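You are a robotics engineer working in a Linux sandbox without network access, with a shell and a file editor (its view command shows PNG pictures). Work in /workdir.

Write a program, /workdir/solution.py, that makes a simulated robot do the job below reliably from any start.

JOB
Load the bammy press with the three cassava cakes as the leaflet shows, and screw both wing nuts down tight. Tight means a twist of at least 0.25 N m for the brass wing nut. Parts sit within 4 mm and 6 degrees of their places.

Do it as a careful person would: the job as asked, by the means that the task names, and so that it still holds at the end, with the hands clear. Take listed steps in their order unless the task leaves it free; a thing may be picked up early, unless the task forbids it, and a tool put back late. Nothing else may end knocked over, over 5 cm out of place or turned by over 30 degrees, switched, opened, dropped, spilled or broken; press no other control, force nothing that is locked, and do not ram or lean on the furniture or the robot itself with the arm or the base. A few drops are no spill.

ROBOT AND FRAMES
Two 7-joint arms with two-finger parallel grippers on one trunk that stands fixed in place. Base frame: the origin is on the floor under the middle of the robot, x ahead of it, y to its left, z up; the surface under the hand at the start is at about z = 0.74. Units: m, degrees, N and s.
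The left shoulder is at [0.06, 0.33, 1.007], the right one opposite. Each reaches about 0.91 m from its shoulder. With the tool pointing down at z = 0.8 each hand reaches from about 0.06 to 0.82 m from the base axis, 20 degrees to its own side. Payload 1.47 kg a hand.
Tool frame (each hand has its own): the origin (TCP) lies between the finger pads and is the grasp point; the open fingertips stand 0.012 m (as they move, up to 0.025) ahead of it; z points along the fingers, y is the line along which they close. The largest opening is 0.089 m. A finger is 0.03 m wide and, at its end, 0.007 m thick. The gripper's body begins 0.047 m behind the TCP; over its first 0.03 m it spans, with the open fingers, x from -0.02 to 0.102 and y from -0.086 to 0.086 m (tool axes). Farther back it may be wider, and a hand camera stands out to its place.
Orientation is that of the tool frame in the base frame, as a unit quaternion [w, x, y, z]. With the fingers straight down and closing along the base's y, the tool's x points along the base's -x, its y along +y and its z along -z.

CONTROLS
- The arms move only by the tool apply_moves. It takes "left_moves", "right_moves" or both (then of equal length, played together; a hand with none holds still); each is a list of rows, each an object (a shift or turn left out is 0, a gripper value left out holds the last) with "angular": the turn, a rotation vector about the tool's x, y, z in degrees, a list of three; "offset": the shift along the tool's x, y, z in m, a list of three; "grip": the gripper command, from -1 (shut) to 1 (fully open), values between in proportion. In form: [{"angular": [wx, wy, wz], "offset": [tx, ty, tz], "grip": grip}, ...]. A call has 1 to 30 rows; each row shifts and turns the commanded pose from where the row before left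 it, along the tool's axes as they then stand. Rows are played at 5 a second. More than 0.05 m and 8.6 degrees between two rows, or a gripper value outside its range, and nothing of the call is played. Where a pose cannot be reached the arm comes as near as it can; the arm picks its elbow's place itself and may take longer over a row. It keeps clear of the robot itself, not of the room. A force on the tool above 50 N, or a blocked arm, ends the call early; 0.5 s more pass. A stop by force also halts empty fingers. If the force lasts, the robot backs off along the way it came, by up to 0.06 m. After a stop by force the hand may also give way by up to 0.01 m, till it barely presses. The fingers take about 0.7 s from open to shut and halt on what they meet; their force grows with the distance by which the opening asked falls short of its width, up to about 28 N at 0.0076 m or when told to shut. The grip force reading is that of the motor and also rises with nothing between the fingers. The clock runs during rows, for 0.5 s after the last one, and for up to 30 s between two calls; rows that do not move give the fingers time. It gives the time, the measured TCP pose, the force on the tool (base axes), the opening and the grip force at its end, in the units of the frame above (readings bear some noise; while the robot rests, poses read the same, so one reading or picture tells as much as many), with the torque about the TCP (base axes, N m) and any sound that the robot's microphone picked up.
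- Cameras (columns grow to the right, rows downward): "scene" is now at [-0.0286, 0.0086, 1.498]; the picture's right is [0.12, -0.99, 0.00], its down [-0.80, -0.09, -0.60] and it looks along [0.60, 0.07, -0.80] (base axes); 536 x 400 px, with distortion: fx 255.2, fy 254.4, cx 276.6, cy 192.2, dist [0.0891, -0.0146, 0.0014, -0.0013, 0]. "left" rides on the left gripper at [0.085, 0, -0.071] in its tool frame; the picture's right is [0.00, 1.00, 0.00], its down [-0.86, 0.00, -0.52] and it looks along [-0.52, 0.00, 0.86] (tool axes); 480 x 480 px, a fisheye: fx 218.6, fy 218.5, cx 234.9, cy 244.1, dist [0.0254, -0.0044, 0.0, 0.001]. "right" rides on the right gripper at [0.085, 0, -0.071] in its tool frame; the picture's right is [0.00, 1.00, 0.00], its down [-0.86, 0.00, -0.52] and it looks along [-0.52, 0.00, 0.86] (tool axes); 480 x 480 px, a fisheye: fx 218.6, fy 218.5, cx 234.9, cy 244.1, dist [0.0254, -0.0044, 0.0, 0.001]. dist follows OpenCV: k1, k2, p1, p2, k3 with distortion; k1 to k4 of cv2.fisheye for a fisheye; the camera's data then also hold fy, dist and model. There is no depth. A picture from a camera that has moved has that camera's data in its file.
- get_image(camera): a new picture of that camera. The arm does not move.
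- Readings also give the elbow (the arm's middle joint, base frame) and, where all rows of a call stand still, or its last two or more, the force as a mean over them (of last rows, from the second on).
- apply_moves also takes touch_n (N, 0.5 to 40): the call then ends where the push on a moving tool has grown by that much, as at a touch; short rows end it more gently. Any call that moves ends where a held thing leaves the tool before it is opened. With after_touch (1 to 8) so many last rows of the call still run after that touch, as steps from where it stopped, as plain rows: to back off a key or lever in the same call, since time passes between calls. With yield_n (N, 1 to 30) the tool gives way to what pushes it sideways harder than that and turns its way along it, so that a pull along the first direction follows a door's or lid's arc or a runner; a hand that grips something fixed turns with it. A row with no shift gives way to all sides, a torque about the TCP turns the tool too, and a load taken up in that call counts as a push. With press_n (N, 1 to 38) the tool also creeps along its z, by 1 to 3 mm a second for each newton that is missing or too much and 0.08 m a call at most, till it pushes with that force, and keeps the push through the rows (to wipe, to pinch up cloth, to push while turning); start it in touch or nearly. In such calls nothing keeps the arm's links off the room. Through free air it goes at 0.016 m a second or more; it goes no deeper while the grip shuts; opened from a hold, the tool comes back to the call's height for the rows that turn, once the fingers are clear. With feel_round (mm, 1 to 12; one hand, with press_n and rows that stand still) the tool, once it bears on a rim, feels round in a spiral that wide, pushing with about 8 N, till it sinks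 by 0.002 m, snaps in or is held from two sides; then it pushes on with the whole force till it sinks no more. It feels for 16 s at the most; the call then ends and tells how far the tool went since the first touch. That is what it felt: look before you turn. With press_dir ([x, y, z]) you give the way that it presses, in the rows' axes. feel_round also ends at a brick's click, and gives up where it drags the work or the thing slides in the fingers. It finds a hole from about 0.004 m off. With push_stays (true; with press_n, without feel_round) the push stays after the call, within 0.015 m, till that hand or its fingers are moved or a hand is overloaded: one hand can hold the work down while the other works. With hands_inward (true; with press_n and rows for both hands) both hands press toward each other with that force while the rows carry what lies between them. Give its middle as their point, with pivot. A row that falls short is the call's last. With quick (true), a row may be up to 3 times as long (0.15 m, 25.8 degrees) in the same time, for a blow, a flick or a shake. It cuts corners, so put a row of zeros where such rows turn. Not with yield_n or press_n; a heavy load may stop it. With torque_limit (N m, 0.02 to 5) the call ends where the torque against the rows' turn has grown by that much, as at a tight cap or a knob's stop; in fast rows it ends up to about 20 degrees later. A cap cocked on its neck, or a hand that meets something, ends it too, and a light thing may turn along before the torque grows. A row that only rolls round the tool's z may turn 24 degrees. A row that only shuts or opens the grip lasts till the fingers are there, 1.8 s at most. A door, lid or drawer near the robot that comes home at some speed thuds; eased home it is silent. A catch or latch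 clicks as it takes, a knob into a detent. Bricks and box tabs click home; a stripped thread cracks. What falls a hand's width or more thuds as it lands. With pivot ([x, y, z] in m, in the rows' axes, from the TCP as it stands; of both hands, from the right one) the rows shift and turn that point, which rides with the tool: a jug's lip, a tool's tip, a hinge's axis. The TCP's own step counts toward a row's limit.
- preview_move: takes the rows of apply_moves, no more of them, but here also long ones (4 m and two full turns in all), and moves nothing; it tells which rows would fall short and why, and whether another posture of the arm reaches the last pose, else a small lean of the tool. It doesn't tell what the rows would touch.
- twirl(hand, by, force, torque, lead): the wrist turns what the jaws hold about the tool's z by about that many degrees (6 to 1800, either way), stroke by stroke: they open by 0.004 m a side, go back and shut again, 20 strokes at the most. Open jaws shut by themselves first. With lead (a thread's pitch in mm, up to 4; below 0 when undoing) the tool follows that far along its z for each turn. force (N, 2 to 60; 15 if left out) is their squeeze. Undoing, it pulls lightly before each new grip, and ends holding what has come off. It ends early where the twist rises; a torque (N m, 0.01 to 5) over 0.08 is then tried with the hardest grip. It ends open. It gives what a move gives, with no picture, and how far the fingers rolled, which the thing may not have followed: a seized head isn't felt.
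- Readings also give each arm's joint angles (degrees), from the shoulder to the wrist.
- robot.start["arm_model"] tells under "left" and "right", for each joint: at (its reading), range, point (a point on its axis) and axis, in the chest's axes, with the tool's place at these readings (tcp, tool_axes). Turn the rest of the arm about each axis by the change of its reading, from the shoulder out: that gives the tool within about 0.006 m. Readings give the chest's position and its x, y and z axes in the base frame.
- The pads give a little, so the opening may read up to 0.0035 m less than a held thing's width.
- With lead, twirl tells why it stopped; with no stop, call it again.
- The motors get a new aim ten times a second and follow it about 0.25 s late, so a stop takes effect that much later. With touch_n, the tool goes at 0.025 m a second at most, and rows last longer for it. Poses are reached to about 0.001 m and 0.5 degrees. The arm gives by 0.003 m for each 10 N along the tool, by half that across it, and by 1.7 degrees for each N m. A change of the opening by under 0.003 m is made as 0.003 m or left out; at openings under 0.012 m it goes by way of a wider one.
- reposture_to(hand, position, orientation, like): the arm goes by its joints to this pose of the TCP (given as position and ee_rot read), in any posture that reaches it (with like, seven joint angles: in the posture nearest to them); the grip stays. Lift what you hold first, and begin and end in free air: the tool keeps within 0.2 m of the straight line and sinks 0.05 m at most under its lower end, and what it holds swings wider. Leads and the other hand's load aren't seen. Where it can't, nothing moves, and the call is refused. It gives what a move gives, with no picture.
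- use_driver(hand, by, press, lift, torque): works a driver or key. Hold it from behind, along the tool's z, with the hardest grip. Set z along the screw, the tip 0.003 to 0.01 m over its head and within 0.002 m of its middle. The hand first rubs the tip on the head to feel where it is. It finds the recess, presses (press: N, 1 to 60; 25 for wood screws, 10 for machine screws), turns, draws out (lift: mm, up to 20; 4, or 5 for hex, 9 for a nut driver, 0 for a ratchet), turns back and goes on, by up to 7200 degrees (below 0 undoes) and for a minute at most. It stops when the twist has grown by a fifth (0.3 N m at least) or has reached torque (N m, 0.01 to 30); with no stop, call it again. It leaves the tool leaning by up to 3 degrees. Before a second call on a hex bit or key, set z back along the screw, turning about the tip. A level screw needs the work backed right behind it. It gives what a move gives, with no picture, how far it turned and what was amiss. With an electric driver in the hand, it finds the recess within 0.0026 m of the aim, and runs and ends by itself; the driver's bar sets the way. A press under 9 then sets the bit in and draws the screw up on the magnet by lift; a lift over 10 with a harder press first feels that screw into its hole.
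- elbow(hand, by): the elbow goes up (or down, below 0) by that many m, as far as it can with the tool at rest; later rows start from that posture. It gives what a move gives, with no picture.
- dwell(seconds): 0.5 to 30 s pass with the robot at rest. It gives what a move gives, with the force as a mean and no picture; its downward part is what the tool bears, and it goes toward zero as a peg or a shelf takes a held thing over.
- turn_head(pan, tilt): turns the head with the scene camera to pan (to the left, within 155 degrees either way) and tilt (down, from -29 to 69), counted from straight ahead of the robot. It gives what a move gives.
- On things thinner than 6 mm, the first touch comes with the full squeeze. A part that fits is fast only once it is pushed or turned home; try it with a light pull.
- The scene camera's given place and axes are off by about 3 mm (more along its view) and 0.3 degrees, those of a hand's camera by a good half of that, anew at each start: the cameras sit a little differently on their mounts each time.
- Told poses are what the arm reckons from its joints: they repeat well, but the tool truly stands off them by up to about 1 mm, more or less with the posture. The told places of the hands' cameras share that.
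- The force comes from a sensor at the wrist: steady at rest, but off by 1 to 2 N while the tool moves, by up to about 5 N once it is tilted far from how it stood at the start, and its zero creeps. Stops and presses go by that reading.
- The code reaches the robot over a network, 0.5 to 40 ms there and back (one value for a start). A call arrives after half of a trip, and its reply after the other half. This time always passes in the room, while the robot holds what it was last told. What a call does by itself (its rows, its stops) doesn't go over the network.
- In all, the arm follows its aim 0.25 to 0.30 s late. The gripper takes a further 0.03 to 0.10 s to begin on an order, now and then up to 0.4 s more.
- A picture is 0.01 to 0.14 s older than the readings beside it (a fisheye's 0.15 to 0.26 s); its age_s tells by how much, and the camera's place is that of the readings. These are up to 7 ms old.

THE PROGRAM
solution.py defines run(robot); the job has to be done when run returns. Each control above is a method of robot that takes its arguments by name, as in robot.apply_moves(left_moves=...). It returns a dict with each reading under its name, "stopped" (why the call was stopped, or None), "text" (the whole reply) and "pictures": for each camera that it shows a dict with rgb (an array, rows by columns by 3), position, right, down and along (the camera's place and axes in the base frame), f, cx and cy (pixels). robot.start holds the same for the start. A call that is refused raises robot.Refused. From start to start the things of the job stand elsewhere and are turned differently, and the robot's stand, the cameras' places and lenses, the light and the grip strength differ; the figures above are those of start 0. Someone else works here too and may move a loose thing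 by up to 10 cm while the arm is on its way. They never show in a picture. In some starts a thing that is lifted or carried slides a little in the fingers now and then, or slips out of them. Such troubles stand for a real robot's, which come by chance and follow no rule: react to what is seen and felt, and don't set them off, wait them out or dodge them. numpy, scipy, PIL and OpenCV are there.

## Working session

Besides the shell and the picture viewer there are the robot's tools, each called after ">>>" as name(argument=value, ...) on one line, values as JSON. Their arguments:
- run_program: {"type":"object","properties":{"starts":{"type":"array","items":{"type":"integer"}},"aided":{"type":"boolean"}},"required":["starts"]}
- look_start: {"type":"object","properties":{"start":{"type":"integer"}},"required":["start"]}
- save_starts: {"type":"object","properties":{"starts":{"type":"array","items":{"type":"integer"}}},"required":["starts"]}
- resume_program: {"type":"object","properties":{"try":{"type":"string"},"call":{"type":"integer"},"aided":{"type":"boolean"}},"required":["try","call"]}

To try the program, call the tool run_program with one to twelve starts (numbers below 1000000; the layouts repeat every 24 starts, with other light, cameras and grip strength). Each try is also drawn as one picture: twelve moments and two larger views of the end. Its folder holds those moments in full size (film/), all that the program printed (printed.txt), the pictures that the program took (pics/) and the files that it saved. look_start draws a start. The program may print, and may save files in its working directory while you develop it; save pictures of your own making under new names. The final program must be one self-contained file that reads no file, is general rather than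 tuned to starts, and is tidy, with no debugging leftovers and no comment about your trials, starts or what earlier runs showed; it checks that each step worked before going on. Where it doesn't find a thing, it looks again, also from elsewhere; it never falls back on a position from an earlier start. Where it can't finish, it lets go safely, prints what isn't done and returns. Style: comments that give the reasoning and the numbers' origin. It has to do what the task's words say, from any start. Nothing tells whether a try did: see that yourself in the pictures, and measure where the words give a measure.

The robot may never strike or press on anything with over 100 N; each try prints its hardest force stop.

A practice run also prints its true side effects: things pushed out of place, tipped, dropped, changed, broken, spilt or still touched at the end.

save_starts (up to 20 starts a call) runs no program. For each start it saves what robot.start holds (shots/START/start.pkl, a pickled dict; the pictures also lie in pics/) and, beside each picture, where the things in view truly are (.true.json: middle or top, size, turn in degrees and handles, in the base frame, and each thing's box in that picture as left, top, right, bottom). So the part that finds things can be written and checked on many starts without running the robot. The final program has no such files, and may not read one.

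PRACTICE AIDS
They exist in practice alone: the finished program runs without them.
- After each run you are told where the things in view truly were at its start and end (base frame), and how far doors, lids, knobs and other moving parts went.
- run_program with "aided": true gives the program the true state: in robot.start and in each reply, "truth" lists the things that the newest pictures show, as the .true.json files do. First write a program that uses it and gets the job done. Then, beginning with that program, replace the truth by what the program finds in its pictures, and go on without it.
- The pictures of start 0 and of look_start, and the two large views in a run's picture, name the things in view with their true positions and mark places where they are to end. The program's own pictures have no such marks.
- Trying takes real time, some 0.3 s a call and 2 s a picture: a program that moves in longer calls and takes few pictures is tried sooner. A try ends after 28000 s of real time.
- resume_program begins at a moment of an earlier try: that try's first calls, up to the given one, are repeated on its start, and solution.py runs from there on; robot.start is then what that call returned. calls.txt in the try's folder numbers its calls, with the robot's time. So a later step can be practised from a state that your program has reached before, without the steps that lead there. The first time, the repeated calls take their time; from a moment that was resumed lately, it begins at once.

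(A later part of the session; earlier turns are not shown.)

```bash
cd /workdir && cat src/a_geometry.py src/b_shapes.py
```

```text
import collections
import copy
import dataclasses
import functools
import itertools

import cv2
import numpy as np
from scipy.spatial import ConvexHull
from scipy.spatial.transform import Rotation

MM = 0.001
TABLE = 0.74
UP = np.array([0.0, 0.0, 1.0])


# ---------------------------------------------------------------- frames
# A pose is a 4 x 4 matrix; angles are in degrees unless named otherwise.

def frame(position=(0, 0, 0), axes=np.eye(3)):
    pose = np.eye(4)
    pose[:3, :3], pose[:3, 3] = axes, position
    return pose


def shift(x=0.0, y=0.0, z=0.0):
    return frame((x, y, z))


def turn(x=0.0, y=0.0, z=0.0):
    return frame(axes=Rotation.from_rotvec([x, y, z], degrees=True).as_matrix())


def inverse(pose):
    return frame(-pose[:3, 3] @ pose[:3, :3], pose[:3, :3].T)


def carry(pose, points):
    return np.asarray(points) @ pose[:3, :3].T + pose[:3, 3]


def unit(vectors):
    return vectors / np.maximum(np.linalg.norm(vectors, axis=-1, keepdims=True), 1e-12)


def wrap(angle, period=360.0):
    return (angle + period / 2) % period - period / 2


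def bearing(vector):
    return np.degrees(np.arctan2(vector[1], vector[0]))


def heading(pose):
    return bearing(pose[:2, 0])


def lean(pose):
    """Angle between the pose's z and the vertical, whichever way up it is."""
    return np.degrees(np.arccos(min(1.0, abs(pose[2, 2]))))


def turn_between(a, b):
    """Rotation vector, in a's axes, that turns pose a into pose b."""
    return Rotation.from_matrix(a[:3, :3].T @ b[:3, :3]).as_rotvec(degrees=True)


def apart(a, b):
    """Distance of two poses as seen from above."""
    return np.linalg.norm(a[:2, 3] - b[:2, 3])


def standing(x, y, z=TABLE, yaw=0.0):
    return shift(x, y, z) @ turn(z=yaw)


def nudged(pose, step, axes=np.eye(3)):
    """The pose shifted by step[:3] and turned about its origin by step[3:], along the given axes."""
    spin = Rotation.from_rotvec(axes @ step[3:], degrees=True).as_matrix()
    return frame(pose[:3, 3] + axes @ step[:3], spin @ pose[:3, :3])


# ---------------------------------------------------------------- solids

class Solid:
    """A convex body from its corners in mm: face planes, and points along its edges."""

    def __init__(self, corners, spacing=3 * MM):
        self.corners, self.spacing = np.asarray(corners, float) * MM, spacing
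        hull = ConvexHull(self.corners)
        self.triangles = self.corners[hull.simplices]
        self.planes = np.unique(hull.equations.round(6), axis=0)
        self.middle = (self.corners.min(0) + self.corners.max(0)) / 2
        self.radius = np.linalg.norm(self.corners - self.middle, axis=1).max()
        rows = []
        for face, neighbours in enumerate(hull.neighbors):
            for k, other in enumerate(neighbours):
                first, second = hull.equations[[face, other], :3]
                if face < other and first @ second < 0.9999:
                    a, b = np.delete(self.triangles[face], k, 0)
                    count = max(1, round(np.linalg.norm(b - a) / spacing))
                    rows += [(a + (b - a) * (i + 0.5) / count, unit(b - a), first, second)
                             for i in range(count)]
        self.points, self.tangents, self.face_a, self.face_b = np.array(rows).transpose(1, 0, 2)

    def skin(self):
        """Points all over the surface, corners included."""
        points = [self.corners]
        for a, b, c in self.triangles:
            count = int(max(np.linalg.norm([b - a, c - b, a - c], axis=1)) / self.spacing) + 1
            i, j = np.tril_indices(count + 1)
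            points.append(a + np.outer(i / count, b - a) + np.outer(j / count, c - b))
        points = np.vstack(points)
        return points[np.unique((points / self.spacing).round(), axis=0, return_index=True)[1]]

    def contour(self, eye):
        """Points, tangents and outward directions of the outline as seen from eye."""
        sight = eye - self.points
        on = ((sight * self.face_a).sum(1) > 0) != ((sight * self.face_b).sum(1) > 0)
        return self.points[on], self.tangents[on], unit(self.face_a[on] + self.face_b[on])

    def entry(self, eye, rays):
        """How far each unit ray from eye runs before it enters the body (inf if it misses)."""
        result = np.full(len(rays), np.inf)
        to_middle = self.middle - eye
        near = to_middle @ to_middle - (rays @ to_middle) ** 2 < self.radius ** 2
        slope = rays[near] @ self.planes[:, :3].T
        cut = -(self.planes[:, :3] @ eye + self.planes[:, 3]) / np.where(abs(slope) < 1e-9, 1e-9, slope)
        enter = np.where(slope <= -1e-9, cut, 0).max(1)
        leave = np.where(slope > -1e-9, cut, np.inf).min(1)
        result[near] = np.where((enter > 0) & (enter < leave), enter, np.inf)
        return result

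    def top(self, pose, spots, margin):
        """Height of the body over each (x, y) spot, once it is widened by margin (0 beside it)."""
        normals = self.planes[:, :3] @ pose[:3, :3].T
        offsets = self.planes[:, 3] - normals @ pose[:3, 3] - margin * np.linalg.norm(normals[:, :2], axis=1)
        upper = normals[:, 2] > -1e-6
        cut = -(spots @ normals[:, :2].T + offsets) / np.where(upper, np.maximum(normals[:, 2], 1e-6), normals[:, 2])
        high = cut[..., upper].min(-1)
        return np.where(high > cut[..., ~upper].max(-1), high, 0)


def block(x, y, z, spacing=3 * MM):
    return Solid(list(itertools.product(x, y, z)), spacing)


def lathe(profile, at=(0, 0), sides=40, spacing=3 * MM):
    """A body of revolution from (radius, height) pairs."""
    angles = np.arange(sides) * 2 * np.pi / sides
    return Solid([(at[0] + r * np.cos(a), at[1] + r * np.sin(a), z) for r, z in profile for a in angles], spacing)


class Marks:
    """Lines on a part's surface, in mm and anticlockwise, with the colour mix in which they stand out.

    A width of 0 is a step, brighter on the inner side; else a bright line that wide.
    """

    def __init__(self, lines, mix, width=0.0):
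        points, tangents = np.array(lines, float).transpose(1, 0, 2)
        self.points, self.tangents = points * MM, unit(tangents)
        self.outward = unit(np.cross(self.tangents, UP))
        self.mix, self.width = np.array(mix, float), width * MM


def circles(middles, radius, count):
    spokes = [np.array([np.cos(a), np.sin(a), 0]) for a in np.arange(count) * 2 * np.pi / count]
    return [(middle + radius * spoke, np.cross(UP, spoke)) for middle in middles for spoke in spokes]


def polyline(corners, spacing):
    lines = []
    for a, b in zip(np.array(corners), np.array(corners[1:])):
        count = int(np.linalg.norm(b - a) / spacing)
        lines += [(a + (b - a) * i / count, b - a) for i in range(1, count)]
    return lines


def rectangle(x, y, z, spacing=4):
    return polyline([(x, -y, z), (x, y, z), (-x, y, z), (-x, -y, z), (x, -y, z)], spacing)


# ---------------------------------------------------------------- the things
# Sizes in mm, measured from the parts. Each thing's origin is the middle of its underside, x along its length.

NOT_BLUE = (1.0, 0.0, -0.62)    # this mix of red, green and blue is nearly nil on the table, in light or shade
SIDES = (-1, 1)


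class Shape:
    """What a kind of thing looks like.

    colour names its class of pixels and level the height (mm) at which most of that shows from above.
    Its lines are the marks, and the outline of the outlined solids in the colour mix given;
    they may be off by slop pixels.
    """

    def __init__(self, name, solids, colour=None, level=0, marks=(), outlined=(), mix=NOT_BLUE, slop=1.0):
        self.name, self.solids, self.colour, self.level = name, solids, colour, level * MM
        self.marks, self.outlined, self.mix, self.slop = marks, outlined, np.array(mix, float), slop
        self.corners = np.vstack([solid.corners for solid in solids])
        self.half_length, self.half_width, self.height = self.corners.max(0)
        self.round, self.long = self.half_length < 1.2 * self.half_width, self.half_length > 0.1
        # Some things show other lines when they are held, in the press, or fallen over.
        self.held = self.seated = self.fallen = self

    def skin(self):
        return np.vstack([solid.skin() for solid in self.solids])


def press_shape():
    plank = block((-170.7, 170.7), (-55, 55), (0, 30))
    fences = [block((-100, 100), (43 * side, 52 * side), (30, 39)) for side in SIDES]
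    fences += [block((122 * side, 131 * side), (-30, 30), (30, 39)) for side in SIDES]
    posts = [lathe([(radius, 30), (radius, top)], (148 * side, 0), 16)
             for side in SIDES for radius, top in ((8.5, 102), (4, 137))]
    nails = circles([(158 * i, 40 * j, 31.5) for i in SIDES for j in SIDES], 3.6, 16)
    return Shape("press", [plank, *fences, *posts], "brown", 30,
                 [Marks(rectangle(170.7, 55, 30, 6), NOT_BLUE), Marks(nails, (-0.2, 0.4, 0.6))])


def pan_shape():
    walls = [block((-120, 120), (39.5 * side, 41 * side), (0, 18)) for side in SIDES]
    walls += [block((118.5 * side, 120 * side), (-41, 41), (0, 18)) for side in SIDES]
    return Shape("pan", [block((-120, 120), (-41, 41), (0, 4), 8 * MM), *walls], "grey", 12,
                 [Marks(rectangle(120.3, 41, 18), (0.5, 0.7, -0.6))])


def ring_shape():
    angles = np.linspace(0, 2 * np.pi, 21)
    staves = [Solid([(r * np.cos(a), r * np.sin(a), z) for r in (27.3, 29.5) for a in pair for z in (0, 38)], 10 * MM)
              for pair in zip(angles, angles[1:])]
    ring = Shape("ring", staves, "steel", 38, [Marks(circles([(0, 0, 38)], 27.9, 72), (0.8, 0.2, -0.2), 2.5)])
    ring.fallen = Shape("ring", staves, outlined=[lathe([(29.5, 0), (29.5, 38)])])
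    return ring


def cake_shape():
    body = lathe([(22.1, 0), (24.8, 3.7), (24.8, 20), (23, 22)])
    cake = Shape("cake", [body], "white", 22, outlined=[body], mix=(1, 0, -0.45))
    squeezed = Solid(body.corners / MM * (1.03, 0.87, 1))
    cake.held = Shape("cake", [squeezed], outlined=[squeezed], mix=cake.mix, slop=1.5)
    cake.seated = Shape("cake", [body], marks=[Marks(circles([(0, 0, 22)], 21.9, 48), (0.5, 0.5, 0))])
    return cake


def plunger_shape():
    solids = [lathe([(23, 0), (25.5, 2.8), (25.5, 16.5), (24, 18)]), lathe([(11.7, 18), (11.7, 44.6), (10.7, 45.6)], sides=24)]
    return Shape("plunger", solids, "tan", 17, outlined=solids, mix=(0.5, 0.5, -0.9))


def bar_shape():
    holes = circles([(148 * side, 0, 22) for side in SIDES], 5.1, 20)
    return Shape("bar", [block((-168, 168), (-17, 17), (0, 22), 8 * MM)], "brown", 22,
                 [Marks(rectangle(168, 16.8, 22, 5), NOT_BLUE), Marks(holes, (-1, 0, 0))])


def nut_shape():
    hub, wing = lathe([(11, 0), (8, 12.4)], sides=24), ((8.5, 3), (22.4, 17.4), (18, 23.4), (14.4, 22.3), (6, 12.4))
    wings = [Solid([(x * side, y, z) for x, z in wing for y in (-2, 2)], 2 * MM) for side in SIDES]
    top = [Marks(circles([(0, 0, 12.4)], 3.8, 20), (-0.7, -0.5, 0.2)), Marks(circles([(0, 0, 12.4)], 8, 32), (0.5, 0.5, -0.6))]
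    nut = Shape("nut", [hub, *wings], "brass", 12, top, wings, (0.3, 0.6, -0.7))
    nut.fallen = Shape("nut", nut.solids, outlined=nut.solids, mix=nut.mix)
    return nut


def board_shape():
    return Shape("board", [block((-130, 130), (-42.5, 42.5), (0, 12))], "green", 12,
                 [Marks(rectangle(130, 42.5, 12, 8), (-0.4, 1.3, -0.8))], slop=2)


def leaflet_shape():
    """It stands like a tent; the foot and the sides of each leaf are its lines."""
    leaves = [polyline([(x * side, y * side, z) for x, y, z in ((-210, 0, 265), (-210, -96, 0), (210, -96, 0), (210, 0, 265))], 10)
              for side in SIDES]
    tent = Solid([(210 * side, y, z) for side in SIDES for y, z in ((-96, 0), (96, 0), (0, 265))], 50 * MM)
    return Shape("leaflet", [tent], "paper", 0, [Marks(leaves[0] + leaves[1], (1, 0, -0.3))], slop=2)


PRESS, PAN, RING, CAKE, PLUNGER = press_shape(), pan_shape(), ring_shape(), cake_shape(), plunger_shape()
BAR, NUT, BOARD, LEAFLET = bar_shape(), nut_shape(), board_shape(), leaflet_shape()
COUNT = {PRESS: 1, BAR: 1, PAN: 1, BOARD: 1, LEAFLET: 1, PLUNGER: 3, CAKE: 3, RING: 3, NUT: 2}


def fingertip(opening):
    """How far the fingertips stand ahead of the TCP: they swing on 55 mm links, 12 mm ahead when open."""
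    sine = 0.645 - (0.0887 - opening) / 2 / 0.055
    return 0.012 + 0.055 * (np.sqrt(1 - sine ** 2) - 0.764)


GRIPPER_BODY = [block((-24, 32), (-52, 52), (-80, -46), 10 * MM), block((-55, 40), (-52, 52), (-200, -75), 14 * MM),
                block((72, 108), (-15, 15), (-97, -59), 8 * MM)]    # the last is the camera


@functools.lru_cache(None)
def hand_shape(opening):
    """The gripper in the tool frame, at an opening in whole mm."""
    half, tip = opening / 2, fingertip(opening * MM) / MM
    knuckle_y, knuckle_z = (np.interp(opening, [0, 27, 62, 89], track) for track in ([50, 64, 78, 86], [-35, -41, -51, -64]))
    link = (half, tip - 36), (half + 13, tip - 37), (knuckle_y, knuckle_z), (knuckle_y, knuckle_z - 6), (half / 2 + 8, -50)
    fingers = [solid for side in SIDES for solid in (
        block((-15, 15), (side * half, side * (half + 7)), (tip - 9, tip)),
        block((-15.5, 15.5), (side * half, side * (half + 12)), (tip - 38, tip - 9), 5 * MM),
        Solid([(x, side * y, z) for x in (-15, 15) for y, z in link], 8 * MM))]
    return Shape("hand", GRIPPER_BODY + fingers)
```

```bash
cd /workdir && cat src/c_view.py src/d_world.py
```

```text
# ---------------------------------------------------------------- pictures

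TABLE_COLOUR = np.array([88.0, 110.0, 134.0])    # the blue of the table under even light


def sample(image, pixels):
    """The image's values at pixels of any shape (..., 2), interpolated."""
    flat = pixels.reshape(-1, pixels.shape[-2] if pixels.ndim > 2 else 1, 2).astype(np.float32)
    values = cv2.remap(image, flat, None, cv2.INTER_LINEAR)
    return values.reshape(pixels.shape[:-1] + image.shape[2:])


class View:
    """A picture of a hand's fisheye camera, with the place that it was taken from."""

    def __init__(self, picture, tool, opening, mount, bias):
        left, _, right = np.linalg.svd(np.array([picture["right"], picture["down"], picture["along"]]).T)
        self.told = bias @ frame(picture["position"], left @ right)
        self.focal = np.array([picture["f"], picture["fy"]])
        self.centre = np.array([picture["cx"], picture["cy"]])
        self.dist = np.r_[picture["dist"][::-1], 1.0]
        self.tool, self.opening = tool, opening
        self.remount(mount)
        # Each camera has its own cast and exposure: scale the channels till the table has its usual blue.
        image = cv2.GaussianBlur(picture["rgb"].astype(np.float32), (0, 0), 0.6)
        some = image[:300:3, ::3].reshape(-1, 3)
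        blue = some[(some[:, 2] > 1.25 * some[:, 0]) & (some[:, 2] > 1.08 * some[:, 1]) & (some[:, 2] > 50)]
        gain = TABLE_COLOUR / np.median(blue, 0) if len(blue) > 300 else np.ones(3)
        self.image = image * gain.astype(np.float32)
        rows, columns = np.indices(image.shape[:2])
        self.lit = np.hypot(rows - self.centre[1], columns - self.centre[0]) < 238    # the fisheye's circle
        self.lit[:2] = self.lit[-2:] = self.lit[:, :2] = self.lit[:, -2:] = False

    def clear(self):
        """The pixels that show the room and not the hand, with a few to spare."""
        grid = np.indices(self.lit.shape)[::-1, ::4, ::4].transpose(1, 2, 0)
        seen = self.shows(self.eye + self.rays(grid.reshape(-1, 2))).reshape(grid.shape[:2])
        return cv2.resize(cv2.erode(seen.astype(np.float32), np.ones((3, 3))), self.lit.shape[::-1])

    @functools.lru_cache(32)
    def pixels_of(self, colour):
        """1 where the picture has that colour. Ratios to the table's colour hold in light and shade."""
        red, light, blue = np.log((self.image + 4) / (TABLE_COLOUR + 4)).transpose(2, 0, 1)
        warm, green = red - blue, light - (red + blue) / 2
        grey = (warm > 0.35) & (warm < 0.8) & (abs(green) < 0.08)
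        return {"blue": (abs(warm) < 0.2) & (light > -0.6), "paper": (warm > 0.35) & (green < 0.05),
                "grey": grey, "white": grey & (light > 0.1), "steel": np.clip(warm / 0.25 - 0.6, 0, 1) * (warm < 0.7),
                "brown": (warm > 0.75) & (green < -0.03), "tan": (warm > 0.8) & (green > 0) & (green < 0.11 * warm),
                "brass": (warm > 0.65) & (green > 0.12 * warm), "green": (warm < 0.6) & (green > 0.15)}[colour].astype(np.float32)

    def remount(self, mount):
        """Correct the told place by the mount's error: a shift and a turn along the camera's axes."""
        self.pose = nudged(self.told, mount, self.told[:3, :3])
        self.eye = self.pose[:3, 3]

    def move(self, correction):
        """Correct the arm's reckoning of where the picture was taken."""
        self.told, self.pose, self.tool = correction @ self.told, correction @ self.pose, correction @ self.tool
        self.eye = self.pose[:3, 3]

    def project(self, points):
        local = (np.asarray(points) - self.eye) @ self.pose[:3, :3]
        off = np.hypot(local[..., 0], local[..., 1])
        angle = np.arctan2(off, local[..., 2])
        scale = angle * np.polyval(self.dist, angle ** 2) / np.maximum(off, 1e-12)
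        return local[..., :2] * scale[..., None] * self.focal + self.centre

    def rays(self, pixels):
        flat = (np.asarray(pixels, float) - self.centre) / self.focal
        angle = bent = np.linalg.norm(flat, axis=-1)
        for _ in range(5):
            angle = bent / np.polyval(self.dist, angle ** 2)
        local = np.concatenate([unit(flat) * np.sin(angle)[..., None], np.cos(angle)[..., None]], -1)
        return local @ self.pose[:3, :3].T

    def on_level(self, pixels, z):
        rays = self.rays(pixels)
        return self.eye + rays * ((z - self.eye[2]) / np.minimum(rays[..., 2:], -1e-3))

    def depth(self, things, points):
        """Distance from the eye, on the way through each point, to the first of the (shape, pose) things."""
        result = np.full(len(points), np.inf)
        rays = unit(points - self.eye)
        for shape, pose in things:
            eye, local = carry(inverse(pose), self.eye), rays @ pose[:3, :3]
            for solid in shape.solids:
                result = np.minimum(result, solid.entry(eye, local))
        return result

    def shows(self, points, things=()):
        """Which points lie in the picture and are hidden neither by the hand nor by the things."""
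        columns, rows = np.clip(self.project(points), 0, np.array(self.lit.shape[::-1]) - 1).round().astype(int).T
        cover = self.depth([(hand_shape(round(self.opening / MM)), self.tool), *things], points)
        return self.lit[rows, columns] & (cover > np.linalg.norm(points - self.eye, axis=1) - 1 * MM)


# ---------------------------------------------------------------- fitting a shape to pictures

def traces(view, shape, pose, others):
    """The visible lines of a shape, in groups: points, tangents, outward directions, mix, width."""
    eye = carry(inverse(pose), view.eye)
    groups = [(m.points, m.tangents, m.outward, m.mix, m.width) for m in shape.marks if eye[2] > m.points[:, 2].min()]
    if shape.outlined:
        points, tangents, outward = map(np.vstack, zip(*[solid.contour(eye) for solid in shape.outlined]))
        # Only the outer outline counts: where the part lies over itself there is little to see.
        aside = unit(np.cross(tangents, points - eye))
        aside *= np.sign((aside * outward).sum(1))[:, None]
        free = np.isinf(view.depth([(shape, pose)], carry(pose, points + 0.6 * MM * aside)))
        groups.append((points[free], tangents[free], aside[free], shape.mix, 0.0))
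    for points, tangents, outward, mix, width in groups:
        seen = view.shows(carry(pose, points), [(shape, pose), *others])
        if seen.any():
            yield points[seen], tangents[seen], outward[seen], mix, width


def seek(view, pose, trace, reach):
    """Look across each point of a trace for its line: pixel found, the normal there, and the contrast."""
    points, tangents, outward, mix, width = trace
    pixels = view.project(carry(pose, points))
    along = unit(view.project(carry(pose, points + 0.1 * MM * tangents)) - pixels)
    out = view.project(carry(pose, points + 0.1 * MM * outward)) - pixels
    normal = along[:, ::-1] * [1, -1]
    per_metre = (normal * out).sum(1) / (0.1 * MM)
    normal *= np.sign(per_metre)[:, None]
    steps = np.arange(-reach, reach + 0.1, 0.5)
    grey = view.image @ mix.astype(np.float32)

    def profile(offset):
        line = pixels[:, None] + (steps + np.reshape(offset, (-1, 1)))[..., None] * normal[:, None]
        return sum(sample(grey, line + k * along[:, None]) for k in (-1, 0, 1)) / 3

    if width:
        flank = width * abs(per_metre) / 2 + 1.3
        inner = np.maximum(flank - 2.3, 0)
        rise, fall = profile(-inner) - profile(-flank), profile(inner) - profile(flank)
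        response = (rise + fall) / 2 - 0.2 * abs(rise - fall)
    else:
        response = profile(-1.0) - profile(1.0)
    before, peak, after = response[:, :-2], response[:, 1:-1], response[:, 2:]
    peaks = np.where((peak >= before) & (peak >= after), np.maximum(peak, 0), 0)
    best = np.arange(len(peaks)), (peaks * (1 - 0.4 * (steps[1:-1] / reach) ** 2)).argmax(1)    # the nearer the better
    bend = np.maximum(2 * peak[best] - before[best] - after[best], 1e-6)
    offset = steps[1:-1][best[1]] + np.clip(0.25 * (after[best] - before[best]) / bend, -0.25, 0.25)
    return pixels + offset[:, None] * normal, normal, peaks[best]


class Fit:
    """The pose that lays a shape's lines on those of the pictures.

    spread says how far off the guess may be (m and degrees, along axes); reaches are the search
    widths in pixels, round by round. With mount given, the camera's mount is fitted as well.
    score is the share of the visible lines that were found where the fitted pose puts them;
    slop widens what counts as there, for things very near the camera.
    """

    MOUNT_SPREAD = np.array([3 * MM, 3 * MM, 5 * MM, 0.3, 0.3, 0.3])    # from the robot's description

    def __init__(self, views, shape, guess, spread, reaches=(6, 4, 2.5, 2), others=(), axes=np.eye(3), mount=None, slop=1):
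        spread = np.r_[spread, self.MOUNT_SPREAD] if mount is not None else np.array(spread, float)
        state = np.zeros(len(spread)) if mount is None else np.r_[np.zeros(6), mount] / spread
        self.pose, self.mount, self.score, self.count = guess, mount, 0.0, 0

        def settle(state):
            self.pose = nudged(guess, (state * spread)[:6], axes)
            if mount is not None:
                self.mount = (state * spread)[6:]
                for view in views:
                    view.remount(self.mount)

        def misses(state):
            settle(state)
            return np.concatenate([((view.project(carry(self.pose, points)) - pixels) * normal).sum(1)
                                   for view, points, pixels, normal, _ in found])

        for reach in reaches:
            settle(state)
            found = [(view, trace[0], *seek(view, self.pose, trace, reach))
                     for view in views for trace in traces(view, shape, self.pose, others)]
            self.count = sum(len(entry[1]) for entry in found)
            if self.count < 8:
                self.score = 0.0
                return
            contrast = np.concatenate([entry[4] for entry in found])
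            trust = contrast ** 2 / (contrast ** 2 + 8.0 ** 2)
            miss = misses(state)
            slopes = np.array([(misses(state + 1e-3 * step) - miss) / 1e-3 for step in np.eye(len(state))]).T
            change = np.zeros(len(state))
            for width in np.geomspace(reach / 2, reach / 5, 6):
                weight = trust / (1 + ((miss + slopes @ change) / width) ** 2) ** 2
                normal_matrix = slopes.T @ (slopes * weight[:, None]) + np.eye(len(state))
                change = -np.linalg.solve(normal_matrix, slopes.T @ (weight * miss) + state)
            state = state + change
            self.score = float(np.mean((abs(misses(state)) < slop * shape.slop) & (contrast > 5)))


# ---------------------------------------------------------------- finding things

# How far a fit may move from its guess: x, y, z in m, then turns about them in degrees.
SLIDING = (10 * MM, 10 * MM, 1e-6, 1e-4, 1e-4, 8)
FREE = (10 * MM, 10 * MM, 6 * MM, 12, 12, 8)
WIDE_SEARCH = (10, 6, 4, 2.5, 2)


def overhead(views, colour, level, cell, area):
    """Lay the pictures out on a level as seen from above: the spots, their share of a colour, and which are seen."""
    eyes = np.array([view.eye[:2] for view in views])
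    low, high = np.maximum(eyes.min(0) - 0.34, area[0]), np.minimum(eyes.max(0) + 0.34, area[1])
    spots = np.stack(np.meshgrid(*map(np.arange, low, high, (cell, cell)), [level], indexing="ij"), -1)[:, :, 0]
    total, weight = np.zeros((2, *spots.shape[:2]), np.float32)
    for view in views:
        pixels, distance = view.project(spots), np.linalg.norm(spots - view.eye, axis=-1)
        # The nearest camera counts most; past 55 degrees from the vertical things hide each other.
        trust = sample(view.clear, pixels) * (view.eye[2] - level > 0.57 * distance) / distance ** 6
        total += trust * sample(view.pixels_of(colour), pixels)
        weight += trust
    return spots, total / np.maximum(weight, 1e-6), (weight > 0).astype(np.float32)


@functools.lru_cache(None)
def stencil(shape, yaw, cell):
    """Masks of a shape's footprint and of a band round it, each summing to 1."""
    fine, band = cell / 3, max(2 * cell, 5 * MM)
    size = 2 * int((np.hypot(shape.half_length, shape.half_width) + 2 * band) / cell) + 1
    inside = np.zeros((3 * size, 3 * size), np.uint8)
    for solid in shape.solids:
        corners = carry(turn(z=yaw), solid.corners)[:, 1::-1] / fine + (3 * size - 1) / 2
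        cv2.fillConvexPoly(inside, cv2.convexHull(corners.round().astype(np.int32)), 1)
    away = cv2.distanceTransform(1 - inside, cv2.DIST_L2, 3) * fine
    masks = [cv2.resize(np.float32(mask), (size, size), interpolation=cv2.INTER_AREA)
             for mask in (inside, (away > 1.5 * MM) & (away < 1.5 * MM + band))]
    return [mask / mask.sum() for mask in masks]


def likely_poses(views, shape, area):
    """Upright poses on the table at which the shape's colour fills its footprint and ends there, best first."""
    cell = 4 * MM if shape.long else 2 * MM
    spots, share, seen = overhead(views, shape.colour, TABLE + shape.level, cell, area)
    yaws = [0] if shape.round else range(0, 180, 3 if shape.long else 15)
    scores = []
    for yaw in yaws:
        (inside, inside_seen), (band, band_seen) = (
            [cv2.filter2D(layer, -1, mask, borderType=cv2.BORDER_CONSTANT) for layer in (share, seen)]
            for mask in stencil(shape, yaw, cell))
        scores.append(inside / np.maximum(inside_seen, 0.8) - band / np.maximum(band_seen, 0.5))
    best, which = np.max(scores, 0), np.argmax(scores, 0)
    for _ in range(COUNT[shape] + 2):
        at = np.unravel_index(best.argmax(), best.shape)
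        # A ring's rim and a nut's wings never fill their footprint, and the tall leaflet spills over its own.
        if best[at] < (0.3 if shape in (RING, NUT, LEAFLET) else 0.5):
            return
        yield standing(*spots[at][:2], TABLE, yaws[which[at]])
        best[np.linalg.norm(spots - spots[at], axis=-1) < (0.1 if shape.long else 0.035)] = 0


class Relief:
    """The height of whatever stands on the table, each thing widened by a margin, on a grid of 1 mm."""

    CORNER = np.array([0.1, -0.9])

    def __init__(self, bodies, margin):
        self.heights = np.full((1100, 1900), TABLE, np.float32)
        for shape, pose in bodies:
            for solid in shape.solids:
                corners = carry(pose, solid.corners)[:, :2]
                (i0, i1), (j0, j1) = self.cells(np.array([corners.min(0) - margin, corners.max(0) + margin + MM]))
                spots = np.mgrid[i0:i1, j0:j1].transpose(1, 2, 0) * MM + self.CORNER
                self.heights[i0:i1, j0:j1] = np.maximum(self.heights[i0:i1, j0:j1], solid.top(pose, spots, margin))

    def cells(self, points):
        cells = np.clip((points[..., :2] - self.CORNER) / MM + 0.5, 0, np.array(self.heights.shape) - 1).astype(int)
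        return cells[..., 0], cells[..., 1]

    def under(self, points):
        return self.heights[self.cells(points)]

    def lift(self, points):
        """How far the points have to rise to be clear (below 0 if they are)."""
        return float((self.under(points) - points[:, 2]).max())


class Thing:
    def __init__(self, shape, pose):
        self.shape, self.pose = shape, pose
        self.fixed = shape in (PRESS, LEAFLET)    # also true of a part once it is in its place

    @property
    def middle(self):
        return carry(self.pose, UP * self.shape.height / 2)

    def covers(self, pose):
        """Whether a pose lies within its footprint."""
        return np.all(abs(carry(inverse(self.pose), pose[:3, 3])[:2]) < (self.shape.half_length, self.shape.half_width))


def look_of(shape, pose):
    return shape.fallen if pose[2, 2] < 0.7 else shape


def attitudes(shape, yaw):
    """Ways in which a thing may lie, 15 degrees apart; a long one hardly turns from the yaw that it had."""
    if shape.long:
        return [turn(z=yaw + z) @ turn(y=y) @ turn(x=x) for z in range(-12, 13, 3) for y in (-18, -12, -6, 0, 6, 12, 18)
                for x in (-30, -15, 0, 15, 30)]
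    # Rings and cakes are the same either way up.
    tilts = range(0, 91 if shape in (RING, CAKE) else 181, 15)
    return [turn(z=z) @ turn(x=x) for x in tilts
            for z in np.arange(0, 360, 15 / max(np.sin(np.radians(x)), 0.04 if shape.round else 1))]


def hunt(views, shape, near, radius, others):
    """The best fit of a thing that lies in any attitude, on whatever is there, within the radius of a pose."""
    ground, centring = Relief(others, 0), shift(z=-shape.height / 2)
    steps = np.arange(-radius, radius + MM, 3 * MM)
    spots = np.array([(x, y, 0) for x in steps for y in steps if np.hypot(x, y) <= radius]) + near[:3, 3] * (1, 1, 0)
    blurred = [cv2.GaussianBlur(view.image, (0, 0), 1.0) for view in views]
    guesses = []
    for attitude in attitudes(shape, heading(near)):
        # Let it sink on each spot till it rests, and see how much of its lines shows there.
        skin = carry(attitude @ centring, shape.skin[::len(shape.skin) // 200 + 1])
        rests = spots + UP * (ground.under(spots[:, None] + skin) - skin[:, 2]).max(1, keepdims=True)
        typical = shift(*near[:2, 3], np.median(rests[:, 2])) @ attitude @ centring
        strength = []
        for view, image in zip(views, blurred):
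            for points, _, outward, mix, width in traces(view, look_of(shape, attitude), typical, ()):
                points, outward = carry(attitude @ centring, points[::2]), carry(attitude, outward[::2])
                inner, on, outer = (sample(image, view.project(rests[:, None] + points + side * outward)) @ mix
                                    for side in (-2.5 * MM, 0, 2.5 * MM))
                strength.append(np.clip(on - (inner + outer) / 2 if width else inner - outer, -5, 15))
        if strength:
            strength = np.hstack(strength).mean(1)
            guesses += [(strength[k], shift(*rests[k]) @ attitude @ centring) for k in np.argsort(-strength)[:2]]
    guesses.sort(key=lambda guess: -guess[0])
    fits = [Fit(views, look_of(shape, guess), guess, FREE, others=others) for _, guess in guesses[:30]]
    # A true fit shows enough of the thing, and neither floats nor cuts into what it lies on.
    fits = [fit for fit in fits if fit.count >= 25 and abs(ground.lift(carry(fit.pose, shape.skin))) < 8 * MM]
    return max(fits, key=lambda fit: fit.score, default=None)


class World:
    """What is known of the table and the things on it."""

    def __init__(self, views):
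        spots, blue, seen = overhead(views, "blue", TABLE, 10 * MM, ((0.1, -0.9), (1.1, 1.0)))
        rows, columns = (np.flatnonzero(blue.sum(axis) > 0.25 * seen.sum(axis) + 5) for axis in (1, 0))
        self.area = spots[rows[0], columns[0], :2], spots[rows[-1], columns[-1], :2]
        self.things = []
        self.failed = []    # tool poses in which a grasp went wrong

    def of(self, shape):
        return [thing for thing in self.things if thing.shape is shape]

    def loose(self, shape):
        return [thing for thing in self.of(shape) if not thing.fixed]

    def supposing(self, extra=(), without=None):
        """The world as it would be with more things in it, or with one less."""
        other = copy.copy(self)
        other.things = [thing for thing in self.things if thing is not without] + list(extra)
        return other

    def bodies(self, but=None, near=None):
        """Shapes and poses of the things: all but one, and if asked only those near a pose."""
        return [(thing.shape, thing.pose) for thing in self.things if thing is not but
                and (near is None or apart(thing.pose, near) < 0.2 + thing.shape.half_length)]

    def measure(self, thing, views):
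        """Fit a thing afresh from about where it is thought to be. It stands level unless it plainly does not."""
        shape, others = thing.shape, self.bodies(thing, thing.pose)
        views = sorted(views, key=lambda view: np.linalg.norm(view.eye - thing.middle))[:4]
        level, ground = standing(*thing.middle[:2], TABLE, heading(thing.pose)), Relief(others, 0)
        if shape.long:
            # The search places long things less well along their length than across it.
            guesses = [level @ shift(x=along) for along in (0, -12 * MM, 12 * MM)]
        else:
            guesses = [shift(z=z - TABLE) @ level for z in {TABLE, float(ground.under(level[:3, 3]))}]
        best = max((Fit(views, shape, guess, SLIDING, WIDE_SEARCH, others) for guess in guesses), key=lambda fit: fit.score)
        odd = []
        if lean(thing.pose) > 1 or thing.pose[2, 3] > TABLE + 15 * MM:
            odd.append(Fit(views, look_of(shape, thing.pose), thing.pose, FREE, others=others))
        propped = ground.lift(carry(best.pose, shape.corners)) > 3 * MM
        if not shape.long and max(fit.score for fit in [best, *odd]) < (0.85 if propped else 0.6):
            odd.append(hunt(views, shape, shift(*thing.middle), 15 * MM, others))
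        odd = max(filter(None, odd), key=lambda fit: fit.score, default=None)
        if odd: dbg('      odd', shape.name, 'level %.2f odd %.2f %.0f deg' % (best.score, odd.score, lean(odd.pose)))  # dev
        if odd and odd.score > best.score + 0.12 and (lean(odd.pose) > 8 or odd.pose[2, 3] > best.pose[2, 3] + 6 * MM):
            best = odd
        thing.pose = best.pose
        return best.score

    def discover(self, views, shape, enough=0.5):
        """Add the things of a kind that the pictures show on the table and that are not known yet."""
        for pose in likely_poses(views, shape, self.area):
            if any(thing.covers(pose) for thing in self.things if thing.shape is not BOARD or shape is BOARD):
                continue    # that colour belongs to a known thing
            new = Thing(shape, pose)
            if len(self.of(shape)) < COUNT[shape] and self.measure(new, views) > enough:
                dbg('      found', shape.name, new.middle, 'lean %.0f' % lean(new.pose)) if len(views) < 3 else 0  # dev
                self.things.append(new)

    def review(self, view, wanted=None):
        """Forget the loose things that a picture shows to be gone, and find where they are now."""
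        for thing in [thing for thing in self.things if not thing.fixed]:
            others = self.bodies(thing, thing.pose)
            plain = (np.linalg.norm(thing.middle[:2] - view.eye[:2]) < view.eye[2] - TABLE
                     and view.shows(carry(thing.pose, thing.shape.corners), others).mean() > 0.7)
            if plain or thing is wanted:
                fit = Fit([view], look_of(thing.shape, thing.pose), thing.pose, SLIDING, WIDE_SEARCH, others)
                if fit.score < 0.3 or apart(fit.pose, thing.pose) > 9 * MM:
                    dbg('      gone', thing.shape.name, thing.middle, '%.2f %.0f' % (fit.score, apart(fit.pose, thing.pose) / MM))  # dev
                    self.things.remove(thing)
        for shape in COUNT:
            if len(self.of(shape)) < COUNT[shape]:
                self.discover([view], shape)
```

```bash
cd /workdir && cat src/e_arm.py src/f_plan.py
```

```text
# ---------------------------------------------------------------- the arms

DOWN = frame(axes=np.diag([-1.0, 1.0, -1.0]))    # fingers down, camera on the -x side
WIDE = 0.0887                                     # the opening at grip 1


class Trouble(Exception):
    """A step did not go as it should."""


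def swing_and_yaw(pose):
    """Split a tool's attitude into a yaw about the vertical and, after it, a swing away from it."""
    axis = np.cross(-UP, pose[:3, 2])
    swing = unit(axis) * np.degrees(np.arccos(np.clip(-pose[2, 2], -1, 1)))
    return swing, heading(turn(*-swing) @ pose @ DOWN)


class Arm:
    # From the arm's model: upper arm and forearm together, and the wrist's centre behind and beside the TCP.
    STRETCH, WRIST_BACK, WRIST_ASIDE = 0.649, 0.247, 0.076
    ROLL_LIMIT = 150    # of the last joint's 175 degrees; the rest is for the elbow's drift

    def __init__(self, robot, side):
        self.robot, self.side = robot, side
        self.sign = 1 if side == "left" else -1
        self.shoulder = np.add(robot.start["chest position"], robot.start["arm_model"][side]["point"][0])
        self.mount = np.zeros(6)    # the error of its camera's mount
        self.bias = np.eye(4)       # and of its own reckoning, so that both arms agree on where the press is
        self.read(robot.start)

    def read(self, reply):
        w, x, y, z = reply[self.side + "_ee_rot"]
        self.pose = self.bias @ frame(reply[self.side + "_position"], Rotation.from_quat([x, y, z, w]).as_matrix())
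        self.opening = reply[self.side + "_gripper_width"]
        self.squeeze = reply[self.side + "_grasp_force"]
        self.force = np.array(reply[self.side + "_contact_force"])
        self.torque = np.array(reply[self.side + "_ft_torque"])
        self.reply = reply
        return reply["stopped"]

    # ---- where the arm can go

    def outward(self, position):
        return bearing(position[:2] - self.shoulder[:2])

    def roll(self, pose):
        """The last joint's angle, near enough: 0 with the camera on the side away from the shoulder."""
        return wrap(swing_and_yaw(pose)[1] - self.outward(pose[:3, 3] - self.WRIST_BACK * pose[:3, 2]) - 180)

    def slack(self, pose):
        """How much farther the arm could stretch at this pose."""
        to_flange = pose[:3, 3] - self.WRIST_BACK * pose[:3, 2] - self.shoulder
        along = to_flange @ pose[:3, 2]
        across = np.sqrt(max(to_flange @ to_flange - along ** 2, 0))
        return self.STRETCH - np.hypot(along, across - self.WRIST_ASIDE)

    def reaches(self, pose, spare=0.012):
        """The arm is neither stretched nor folded up (a wrist nearer than 0.2 m), and the roll is in range."""
        return spare < self.slack(pose) < self.STRETCH - 0.2 and abs(self.roll(pose)) < self.ROLL_LIMIT

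    def drawn_in(self, pose):
        """The pose, moved towards the shoulder as far as is needed to reach it."""
        inward = unit((self.shoulder - pose[:3, 3]) * (1, 1, 0))
        return shift(*(inward * 1.1 * max(0, 4 * MM - self.slack(pose)))) @ pose

    def stance(self, x, y, z, roll=0.0, tilt=0.0):
        """A tool pose with that roll, its fingers leaning away from the shoulder by tilt."""
        return shift(x, y, z) @ turn(z=self.outward(np.array([x, y]))) @ turn(y=-tilt) @ turn(z=180 + roll) @ DOWN

    def within(self, pose, radius, z):
        """An upright stance at that height, as near to a pose as the radius from the shoulder allows."""
        out = pose[:2, 3] - self.shoulder[:2]
        x, y = self.shoulder[:2] + unit(out) * np.clip(np.linalg.norm(out), 0.3, radius)
        return self.stance(x, y, z, self.roll(pose) if pose[2, 2] < 0 else 0)

    def course(self, start, end, shares):
        """Poses along the straight line; the tool yaws the way round that the last joint allows."""
        (swing_a, yaw_a), (swing_b, yaw_b) = swing_and_yaw(start), swing_and_yaw(end)
        sweep = self.roll(end) - self.roll(start) + wrap(self.outward(end[:3, 3]) - self.outward(start[:3, 3]))
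        sweep = wrap(yaw_b - yaw_a) if abs(wrap(yaw_b - yaw_a)) < 20 else sweep + wrap(yaw_b - yaw_a - sweep)
        return [shift(*(start[:3, 3] * (1 - s) + end[:3, 3] * s)) @ turn(*(swing_a * (1 - s) + swing_b * s))
                @ turn(z=yaw_a + sweep * s) @ DOWN for s in shares]

    def steps(self, start, end, length, angle):
        """The course cut into steps of at most that length and angle."""
        probe = self.course(start, end, [0, 0.01])
        count = max(np.linalg.norm(end[:3, 3] - start[:3, 3]) / length,
                    100 * np.linalg.norm(turn_between(*probe)) / angle, 1)
        return self.course(start, end, np.linspace(0, 1, int(np.ceil(count)) + 1)[1:])

    # ---- moving

    def play(self, rows, **options):
        return self.read(self.robot.apply_moves(**{self.side + "_moves": rows}, **options))

    def follow(self, poses, **options):
        """Play the poses as rows. Returns why the robot stopped, or None."""
        for first in range(0, len(poses), 30):
            chain = [self.pose, *poses[first:first + 30]]
            rows = [{"offset": (inverse(a) @ b)[:3, 3].tolist(), "angular": turn_between(a, b).tolist()}
                    for a, b in zip(chain, chain[1:])]
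            stopped = self.play(rows, **options)
            if stopped:
                return stopped
        return None

    def go(self, *goals, speed=0.2, rest=0):
        """Move through free air, and then stand for so many rows."""
        poses = []
        for start, end in zip([self.pose, *goals], goals):
            poses += self.steps(start, end, speed / 5, 7.5)
        stopped = self.follow(poses + [goals[-1]] * rest)
        if stopped or np.linalg.norm(self.pose[:3, 3] - goals[-1][:3, 3]) > 10 * MM:
            raise Trouble(f"the {self.side} arm did not get where it was sent ({stopped})")

    def feel(self, goal, force, step):
        """Move in short steps till the goal or a touch. Returns how far short of the goal it ended."""
        self.follow(self.steps(self.pose, goal, step, 3), touch_n=force)
        return float((goal[:3, 3] - self.pose[:3, 3]) @ goal[:3, 2])

    def repose(self, goal):
        """Go by the joints to a pose high above the table, ending with the elbow up."""
        x, y, z, w = Rotation.from_matrix(goal[:3, :3]).as_quat()
        like = [-self.sign * self.outward(goal[:3, 3]), 20, 0, 95, 0, 60, self.sign * self.roll(goal)]
        try:
            self.read(self.robot.reposture_to(hand=self.side, position=goal[:3, 3].tolist(),
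                                              orientation=[w, x, y, z], like=like))
        except self.robot.Refused:
            self.go(goal)

    def correct(self, correction, views):
        """Put its reckoning right, also for pictures already taken."""
        self.bias, self.pose = correction @ self.bias, correction @ self.pose
        for view in views:
            view.move(correction)

    def open_to(self, opening):
        rows = [{"grip": float(np.clip(2 * opening / WIDE - 1, -1, 1))}]
        if self.play(rows):    # a stop may have halted the fingers on their way
            self.play(rows)

    def rest(self, seconds):
        self.read(self.robot.dwell(seconds=seconds))

    def look(self):
        self.rest(0.5)    # a picture is up to 0.26 s older than its readings
        picture = self.robot.get_image(camera=self.side)["pictures"][self.side]
        return View(picture, self.pose, self.opening, self.mount, self.bias)


# ---------------------------------------------------------------- planning

@dataclasses.dataclass(frozen=True)
class Grip:
    """A way to take a part; lengths in mm."""
    width: int               # of the part between the pads
    tips: tuple              # lowest and highest place for the fingertips above the part's underside
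    yaws: tuple = (0, 180)   # of the tool against the part
    leans: tuple = (0,)      # about the tool's x: only for parts that cannot be met from the side that suits the arm
    asked: int = 0           # the opening asked for to hold it
    drop: int = 3            # how far above its seat it may be let go
    beyond: float = 4        # how far past that height the hand goes on if it feels nothing
    shy: float = 4           # the part is not in if it is stopped higher than this on the way there
    fits: bool = True        # whether the part can go into the press in this grip
    corner: float = 0        # how far a pitched pad's lowest corner is brought to the part's axis, as a share

    def holds(self, arm):
        """Whether the readings are those of fingers on such a part. Empty and at rest, the squeeze reads under 0.3 N."""
        return abs(arm.opening / MM - (self.asked or self.width)) < 5 and arm.squeeze > 0.6


ALL_ROUND = tuple(range(0, 360, 15))
GRIPS = {
    # The fingers meet the 9 mm fences just before the pan is down.
    PAN: [Grip(82, (7, 11), leans=(0, -12, 12), drop=10, shy=2.5)],
    # The fingertips stay above the pan's wall, which stands 14 mm over the seats.
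    RING: [Grip(59, (17, 26), ALL_ROUND, drop=5, shy=2.5)],
    # A cake gives 1 mm for 0.65 N, so this squeezes it with some 3 N, well under the 7 N that dent it.
    # There is no room for fingers in a ring: the cake is let go once its lower end is in.
    CAKE: [Grip(50, (7, 13), ALL_ROUND, asked=42, drop=36, beyond=1)],
    # By the knob, above the ring's rim; it is let go just above its cake, so as not to dent it.
    PLUNGER: [Grip(24, (21, 30), ALL_ROUND, beyond=-1.5, shy=5)],
    # The studs stand 35 mm over its seat: well down that way, both are in their holes.
    BAR: [Grip(34, (3, 11), leans=(0, -12, 12, -24, 24), shy=10)],
    # By the hub: the pads miss the wings up to 27 degrees either way. By the tips of the wings only to move it.
    # The hub is so low that a pitched pad meets it with a corner only, and would squeeze it out from beside its middle.
    NUT: [Grip(20, (3, 6), (0, 22, 158, 180, 202, 338), corner=0.6), Grip(45, (4, 12), (90, 270), fits=False)],
}
PITCH = (-24, 46)                  # how far the tool may pitch about its closing axis; below 0 the camera dips
HOVER, HIGH = 45 * MM, 120 * MM    # how far back from a grasp the part is looked at


def excess_pitch(held):
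    """By how much more than it may the tool would have to pitch to stand its load upright."""
    pitch = np.degrees(np.arctan2(held[0, 2], -held[2, 2]))
    return pitch - np.clip(pitch, *PITCH)


@dataclasses.dataclass
class Hold:
    """A planned grasp. It is square if the part stands level and the tool points straight down on it."""
    arm: Arm
    grip: Grip
    tool: np.ndarray
    opening: float
    square: bool
    cost: float


@dataclasses.dataclass
class Load:
    """How a thing sits in the hand: its pose in the tool frame as it was taken, and as it is held now."""
    hold: Hold
    taken: np.ndarray
    held: np.ndarray


class Planner:
    """Finds poses and ways for a hand that are clear of everything but the thing that it deals with."""

    # Room to spare round the hand, gap between each pad and the part (mm), and the price of making do with that.
    ROOM = ((7, 8, 0), (4, 5, 1.5), (1.5, 3, 4))
    LINK = lathe([(70, 0), (50, -50), (1, -70)], sides=12, spacing=12 * MM).skin()    # underside of wrist or forearm

    def __init__(self, world, thing):
        self.world, self.thing, self.shape = world, thing, thing and thing.shape
        bodies = world.bodies(thing)
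        self.relief = functools.lru_cache(None)(lambda margin: Relief(bodies, margin * MM))

    def lift(self, arm, tool, opening, margin):
        """How far the hand, at an opening in mm, and the arm behind it have to rise to be clear."""
        wrist = tool[:3, 3] - arm.WRIST_BACK * tool[:3, 2]
        links = [self.LINK + wrist + share * (arm.shoulder - wrist) for share in (0, 0.15, 0.3)]
        return self.relief(margin).lift(np.vstack([carry(tool, hand_shape(opening).skin), *links]))

    @staticmethod
    def strain(arm, tool):
        """A price for postures near the arm's limits, and a small one for turning the hand."""
        return ((arm.roll(tool) / arm.ROLL_LIMIT) ** 4 + max(0, 2 - arm.slack(tool) / (20 * MM))
                + np.linalg.norm(turn_between(arm.pose, tool)) / 300)

    def grasps(self, arm, pose, square):
        """Price, grip and tool pose of each grasp on the thing at that pose that the arm can reach."""
        for grip in GRIPS[self.shape]:
            ends = [(x * 15 * MM, y * grip.width * MM / 2, 0) for x in SIDES for y in SIDES]
            for yaw, pitch, side in itertools.product(grip.yaws, range(-96, 97, 12), grip.leans):
                if square != (grip.fits and pitch == side == 0 and lean(pose) < 8):
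                    continue
                # The middle of the pads, 8 mm behind the fingertips, lies on the part's axis.
                tips = turn(z=yaw) @ DOWN @ turn(y=pitch) @ turn(x=side) @ shift(z=8 * MM)
                rise = grip.tips[0] * MM - carry(tips, ends)[:, 2].min()
                aside = -grip.corner * carry(tips, (-15 * MM * np.sign(tips[2, 0].round(3)), 0, 0))[:2]
                tool = pose @ shift(*aside, rise) @ tips @ shift(z=-fingertip(grip.width * MM))
                if tool[2, 2] < -0.64 and tool[2, 0] > -0.5 and arm.reaches(tool) and arm.reaches(tool @ shift(z=-HIGH)):
                    failures = sum(apart(tool, failed) < 20 * MM and np.linalg.norm(turn_between(tool, failed)) < 25
                                   for failed in self.world.failed)
                    price = (lean(tool) / 12 + 6 * abs(tool[2, 1]) + abs(excess_pitch(inverse(tips))) / 6
                             + (not grip.fits) + 3 * failures)
                    yield price + self.strain(arm, tool), grip, tool

    def hold(self, arm, pose, square):
        """The best grasp that is clear of the other things, or None; if square, one that can fit the part to the press."""
        best = None
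        for cost, grip, tool in sorted(self.grasps(arm, pose, square), key=lambda grasp: grasp[0]):
            for margin, gap, price in self.ROOM:
                if best and cost + price >= best.cost:
                    break
                opening = min(grip.width + 2 * gap, 88)
                passes = [(0, grip.width), (0, opening), (HOVER / 2, opening), (HOVER, opening), (HIGH, opening)]
                rise = max(0, 2 * MM + max(self.lift(arm, tool @ shift(z=-back), width, margin) for back, width in passes))
                total = cost + price + rise / (3 * MM)
                if rise < (grip.tips[1] - grip.tips[0]) * MM and not (best and total >= best.cost):
                    best = Hold(arm, grip, shift(z=rise) @ tool, opening * MM, square, total)
        return best

    def release(self, arm, grip, held, pose, yaws, margin):
        """The best tool pose in which to let the thing go at that pose, turned by one of the yaws; or None.

        held is the thing's pose in the tool frame. Where the fingers have no room, it is let go higher up.
        """
        options = []
        for yaw in yaws:
            tool = pose @ turn(z=yaw) @ inverse(held)
            if arm.reaches(tool, 8 * MM) and arm.reaches(shift(z=HOVER) @ tool, 8 * MM):
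                drop = max(0, *(self.lift(arm, tool, width, margin) + MM for width in (grip.width, min(grip.width + 10, 88))))
                if drop < grip.drop * MM:
                    options.append((self.strain(arm, tool) + drop / (10 * MM), shift(z=drop) @ tool))
        return min(options, key=lambda option: option[0])[1] if options else None

    def seating(self, arm, place, held=None):
        """The tool pose that lets the thing go in its place in the press, or None."""
        grip = GRIPS[self.shape][0]
        if held is None:
            held = inverse(shift(z=grip.tips[0] * MM + fingertip(grip.width * MM)) @ DOWN)
        if self.shape is NUT:
            yaws = [arm.outward(place[:3, 3]) + 90 - heading(place @ inverse(held))]    # a stroke begins at a roll of 90
        else:
            # The fingers close across the press, where the neighbours leave room.
            yaws = np.array([0, 180]) - self.shape.round * heading(inverse(held))
        return self.release(arm, grip, held, place, yaws, 3)

    def staging(self, arm, grip, held, takers, towards):
        """The tool pose that sets the thing down on a free spot from which one of the takers can take it squarely.

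        A thing that had fallen over is turned upright as far as the tool can pitch; it drops the rest of the way.
        """
        righted = shift(*held[:3, 3]) @ turn(y=excess_pitch(held)) @ frame(axes=held[:3, :3])
        low, high = self.world.area
        spots = np.mgrid[low[0] + 0.09:0.8:0.025, low[1] + 0.09:high[1] - 0.09:0.025].reshape(2, -1).T
        detour = 0.7 * np.linalg.norm(spots - self.thing.pose[:2, 3], axis=1) + np.linalg.norm(spots - towards[:2, 3], axis=1)
        for room in (35, 20, 8):
            for (x, y), yaw in itertools.product(spots[np.argsort(detour)], [0] if self.shape.round else range(0, 180, 30)):
                pose = standing(x, y, TABLE, yaw)
                points = carry(pose, self.shape.skin[::7])
                if (self.relief(room).under(points).max() > TABLE + MM
                        or np.any(points[:, :2] < low + 0.04) or np.any(points[:, :2] > high - 0.04)):
                    continue
                tool = self.release(arm, dataclasses.replace(grip, drop=10), righted, pose, grip.yaws, 7)
                # Well within reach, so that a little sliding or a rough first measure does not spoil it.
                if tool is not None and any(taker.slack(shift(z=0.1) @ pose @ DOWN) > 0.04 and self.hold(taker, pose, True)
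                                            for taker in takers):
                    lowest = carry(tool @ held, self.shape.corners)[:, 2].min()
                    return shift(z=max(TABLE - lowest, self.lift(arm, tool, grip.width, 7) + MM)) @ tool
        return None

    def route(self, arm, goal, held=None):
        """Poses that lead to the goal, or to the lowest clear point above it.

        A carried thing is kept low and over bare table if it can be, so that little harm is done if it slips.
        """
        cloud = hand_shape(round(arm.opening / MM)).skin[::2]
        if held is not None:
            cloud = np.vstack([cloud, carry(held, self.shape.skin[::3])])
        relief, clearance = self.relief(15), 20 * MM    # room for a load to slide down in the fingers
        middle = arm.course(arm.pose, goal, [0.5])[0]
        options = []
        for aside in [None, *itertools.product((-0.2, -0.1, 0, 0.1), (-0.2, -0.1, 0, 0.1, 0.2))]:
            corners = [arm.pose, goal] if aside is None else [arm.pose, shift(*aside) @ middle, goal]
            poses = [arm.pose] + [pose for a, b in zip(corners, corners[1:]) for pose in arm.steps(a, b, 12 * MM, 2.5)]
            lifts = np.array([max(0, relief.lift(carry(pose, cloud)) + clearance) for pose in poses])
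            # Rise early and sink late, by at most 10 mm from one pose to the next.
            away = np.maximum(abs(np.subtract.outer(*[np.arange(len(poses))] * 2)) - 1, 0)
            lifts = (lifts - 10 * MM * away).max(1)
            poses = [shift(z=lift) @ pose for lift, pose in zip(lifts, poses)]
            if all(arm.slack(pose) > -8 * MM for pose in poses[::2]) and (aside is None or arm.reaches(corners[1])):
                options.append((np.sum(1 + lifts / (30 * MM)), poses))
                if held is None or options[0][0] < 1.3 * len(poses):
                    break
        if not options:
            raise Trouble(f"the {arm.side} arm finds no clear way")
        poses = min(options, key=lambda option: option[0])[1]
        return [arm.drawn_in(pose) for pose in poses[:-1:3] + poses[-1:]]


def choose(world, arms, things, place=None):
    """Of the things, the one to take next for a place, and how; None if none can be taken.

    One that can go straight in comes first, then one that would have to be brought nearer anyway.
    The places are filled from the left, so among equals it is the leftmost.
    """
    options = []
    for thing in things:
        planner = Planner(world, thing)
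        holds = [planner.hold(arm, thing.pose, True) or planner.hold(arm, thing.pose, False) for arm in arms]
        holds = [(not hold.square or place is None or planner.seating(hold.arm, place) is None, hold) for hold in holds if hold]
        if holds:
            detour, hold = min(holds, key=lambda option: 10 * option[0] + option[1].cost)
            options.append(((detour, hold.square, -thing.pose[1, 3]), thing, hold))
    return min(options, key=lambda option: option[0])[1:] if options else None
```

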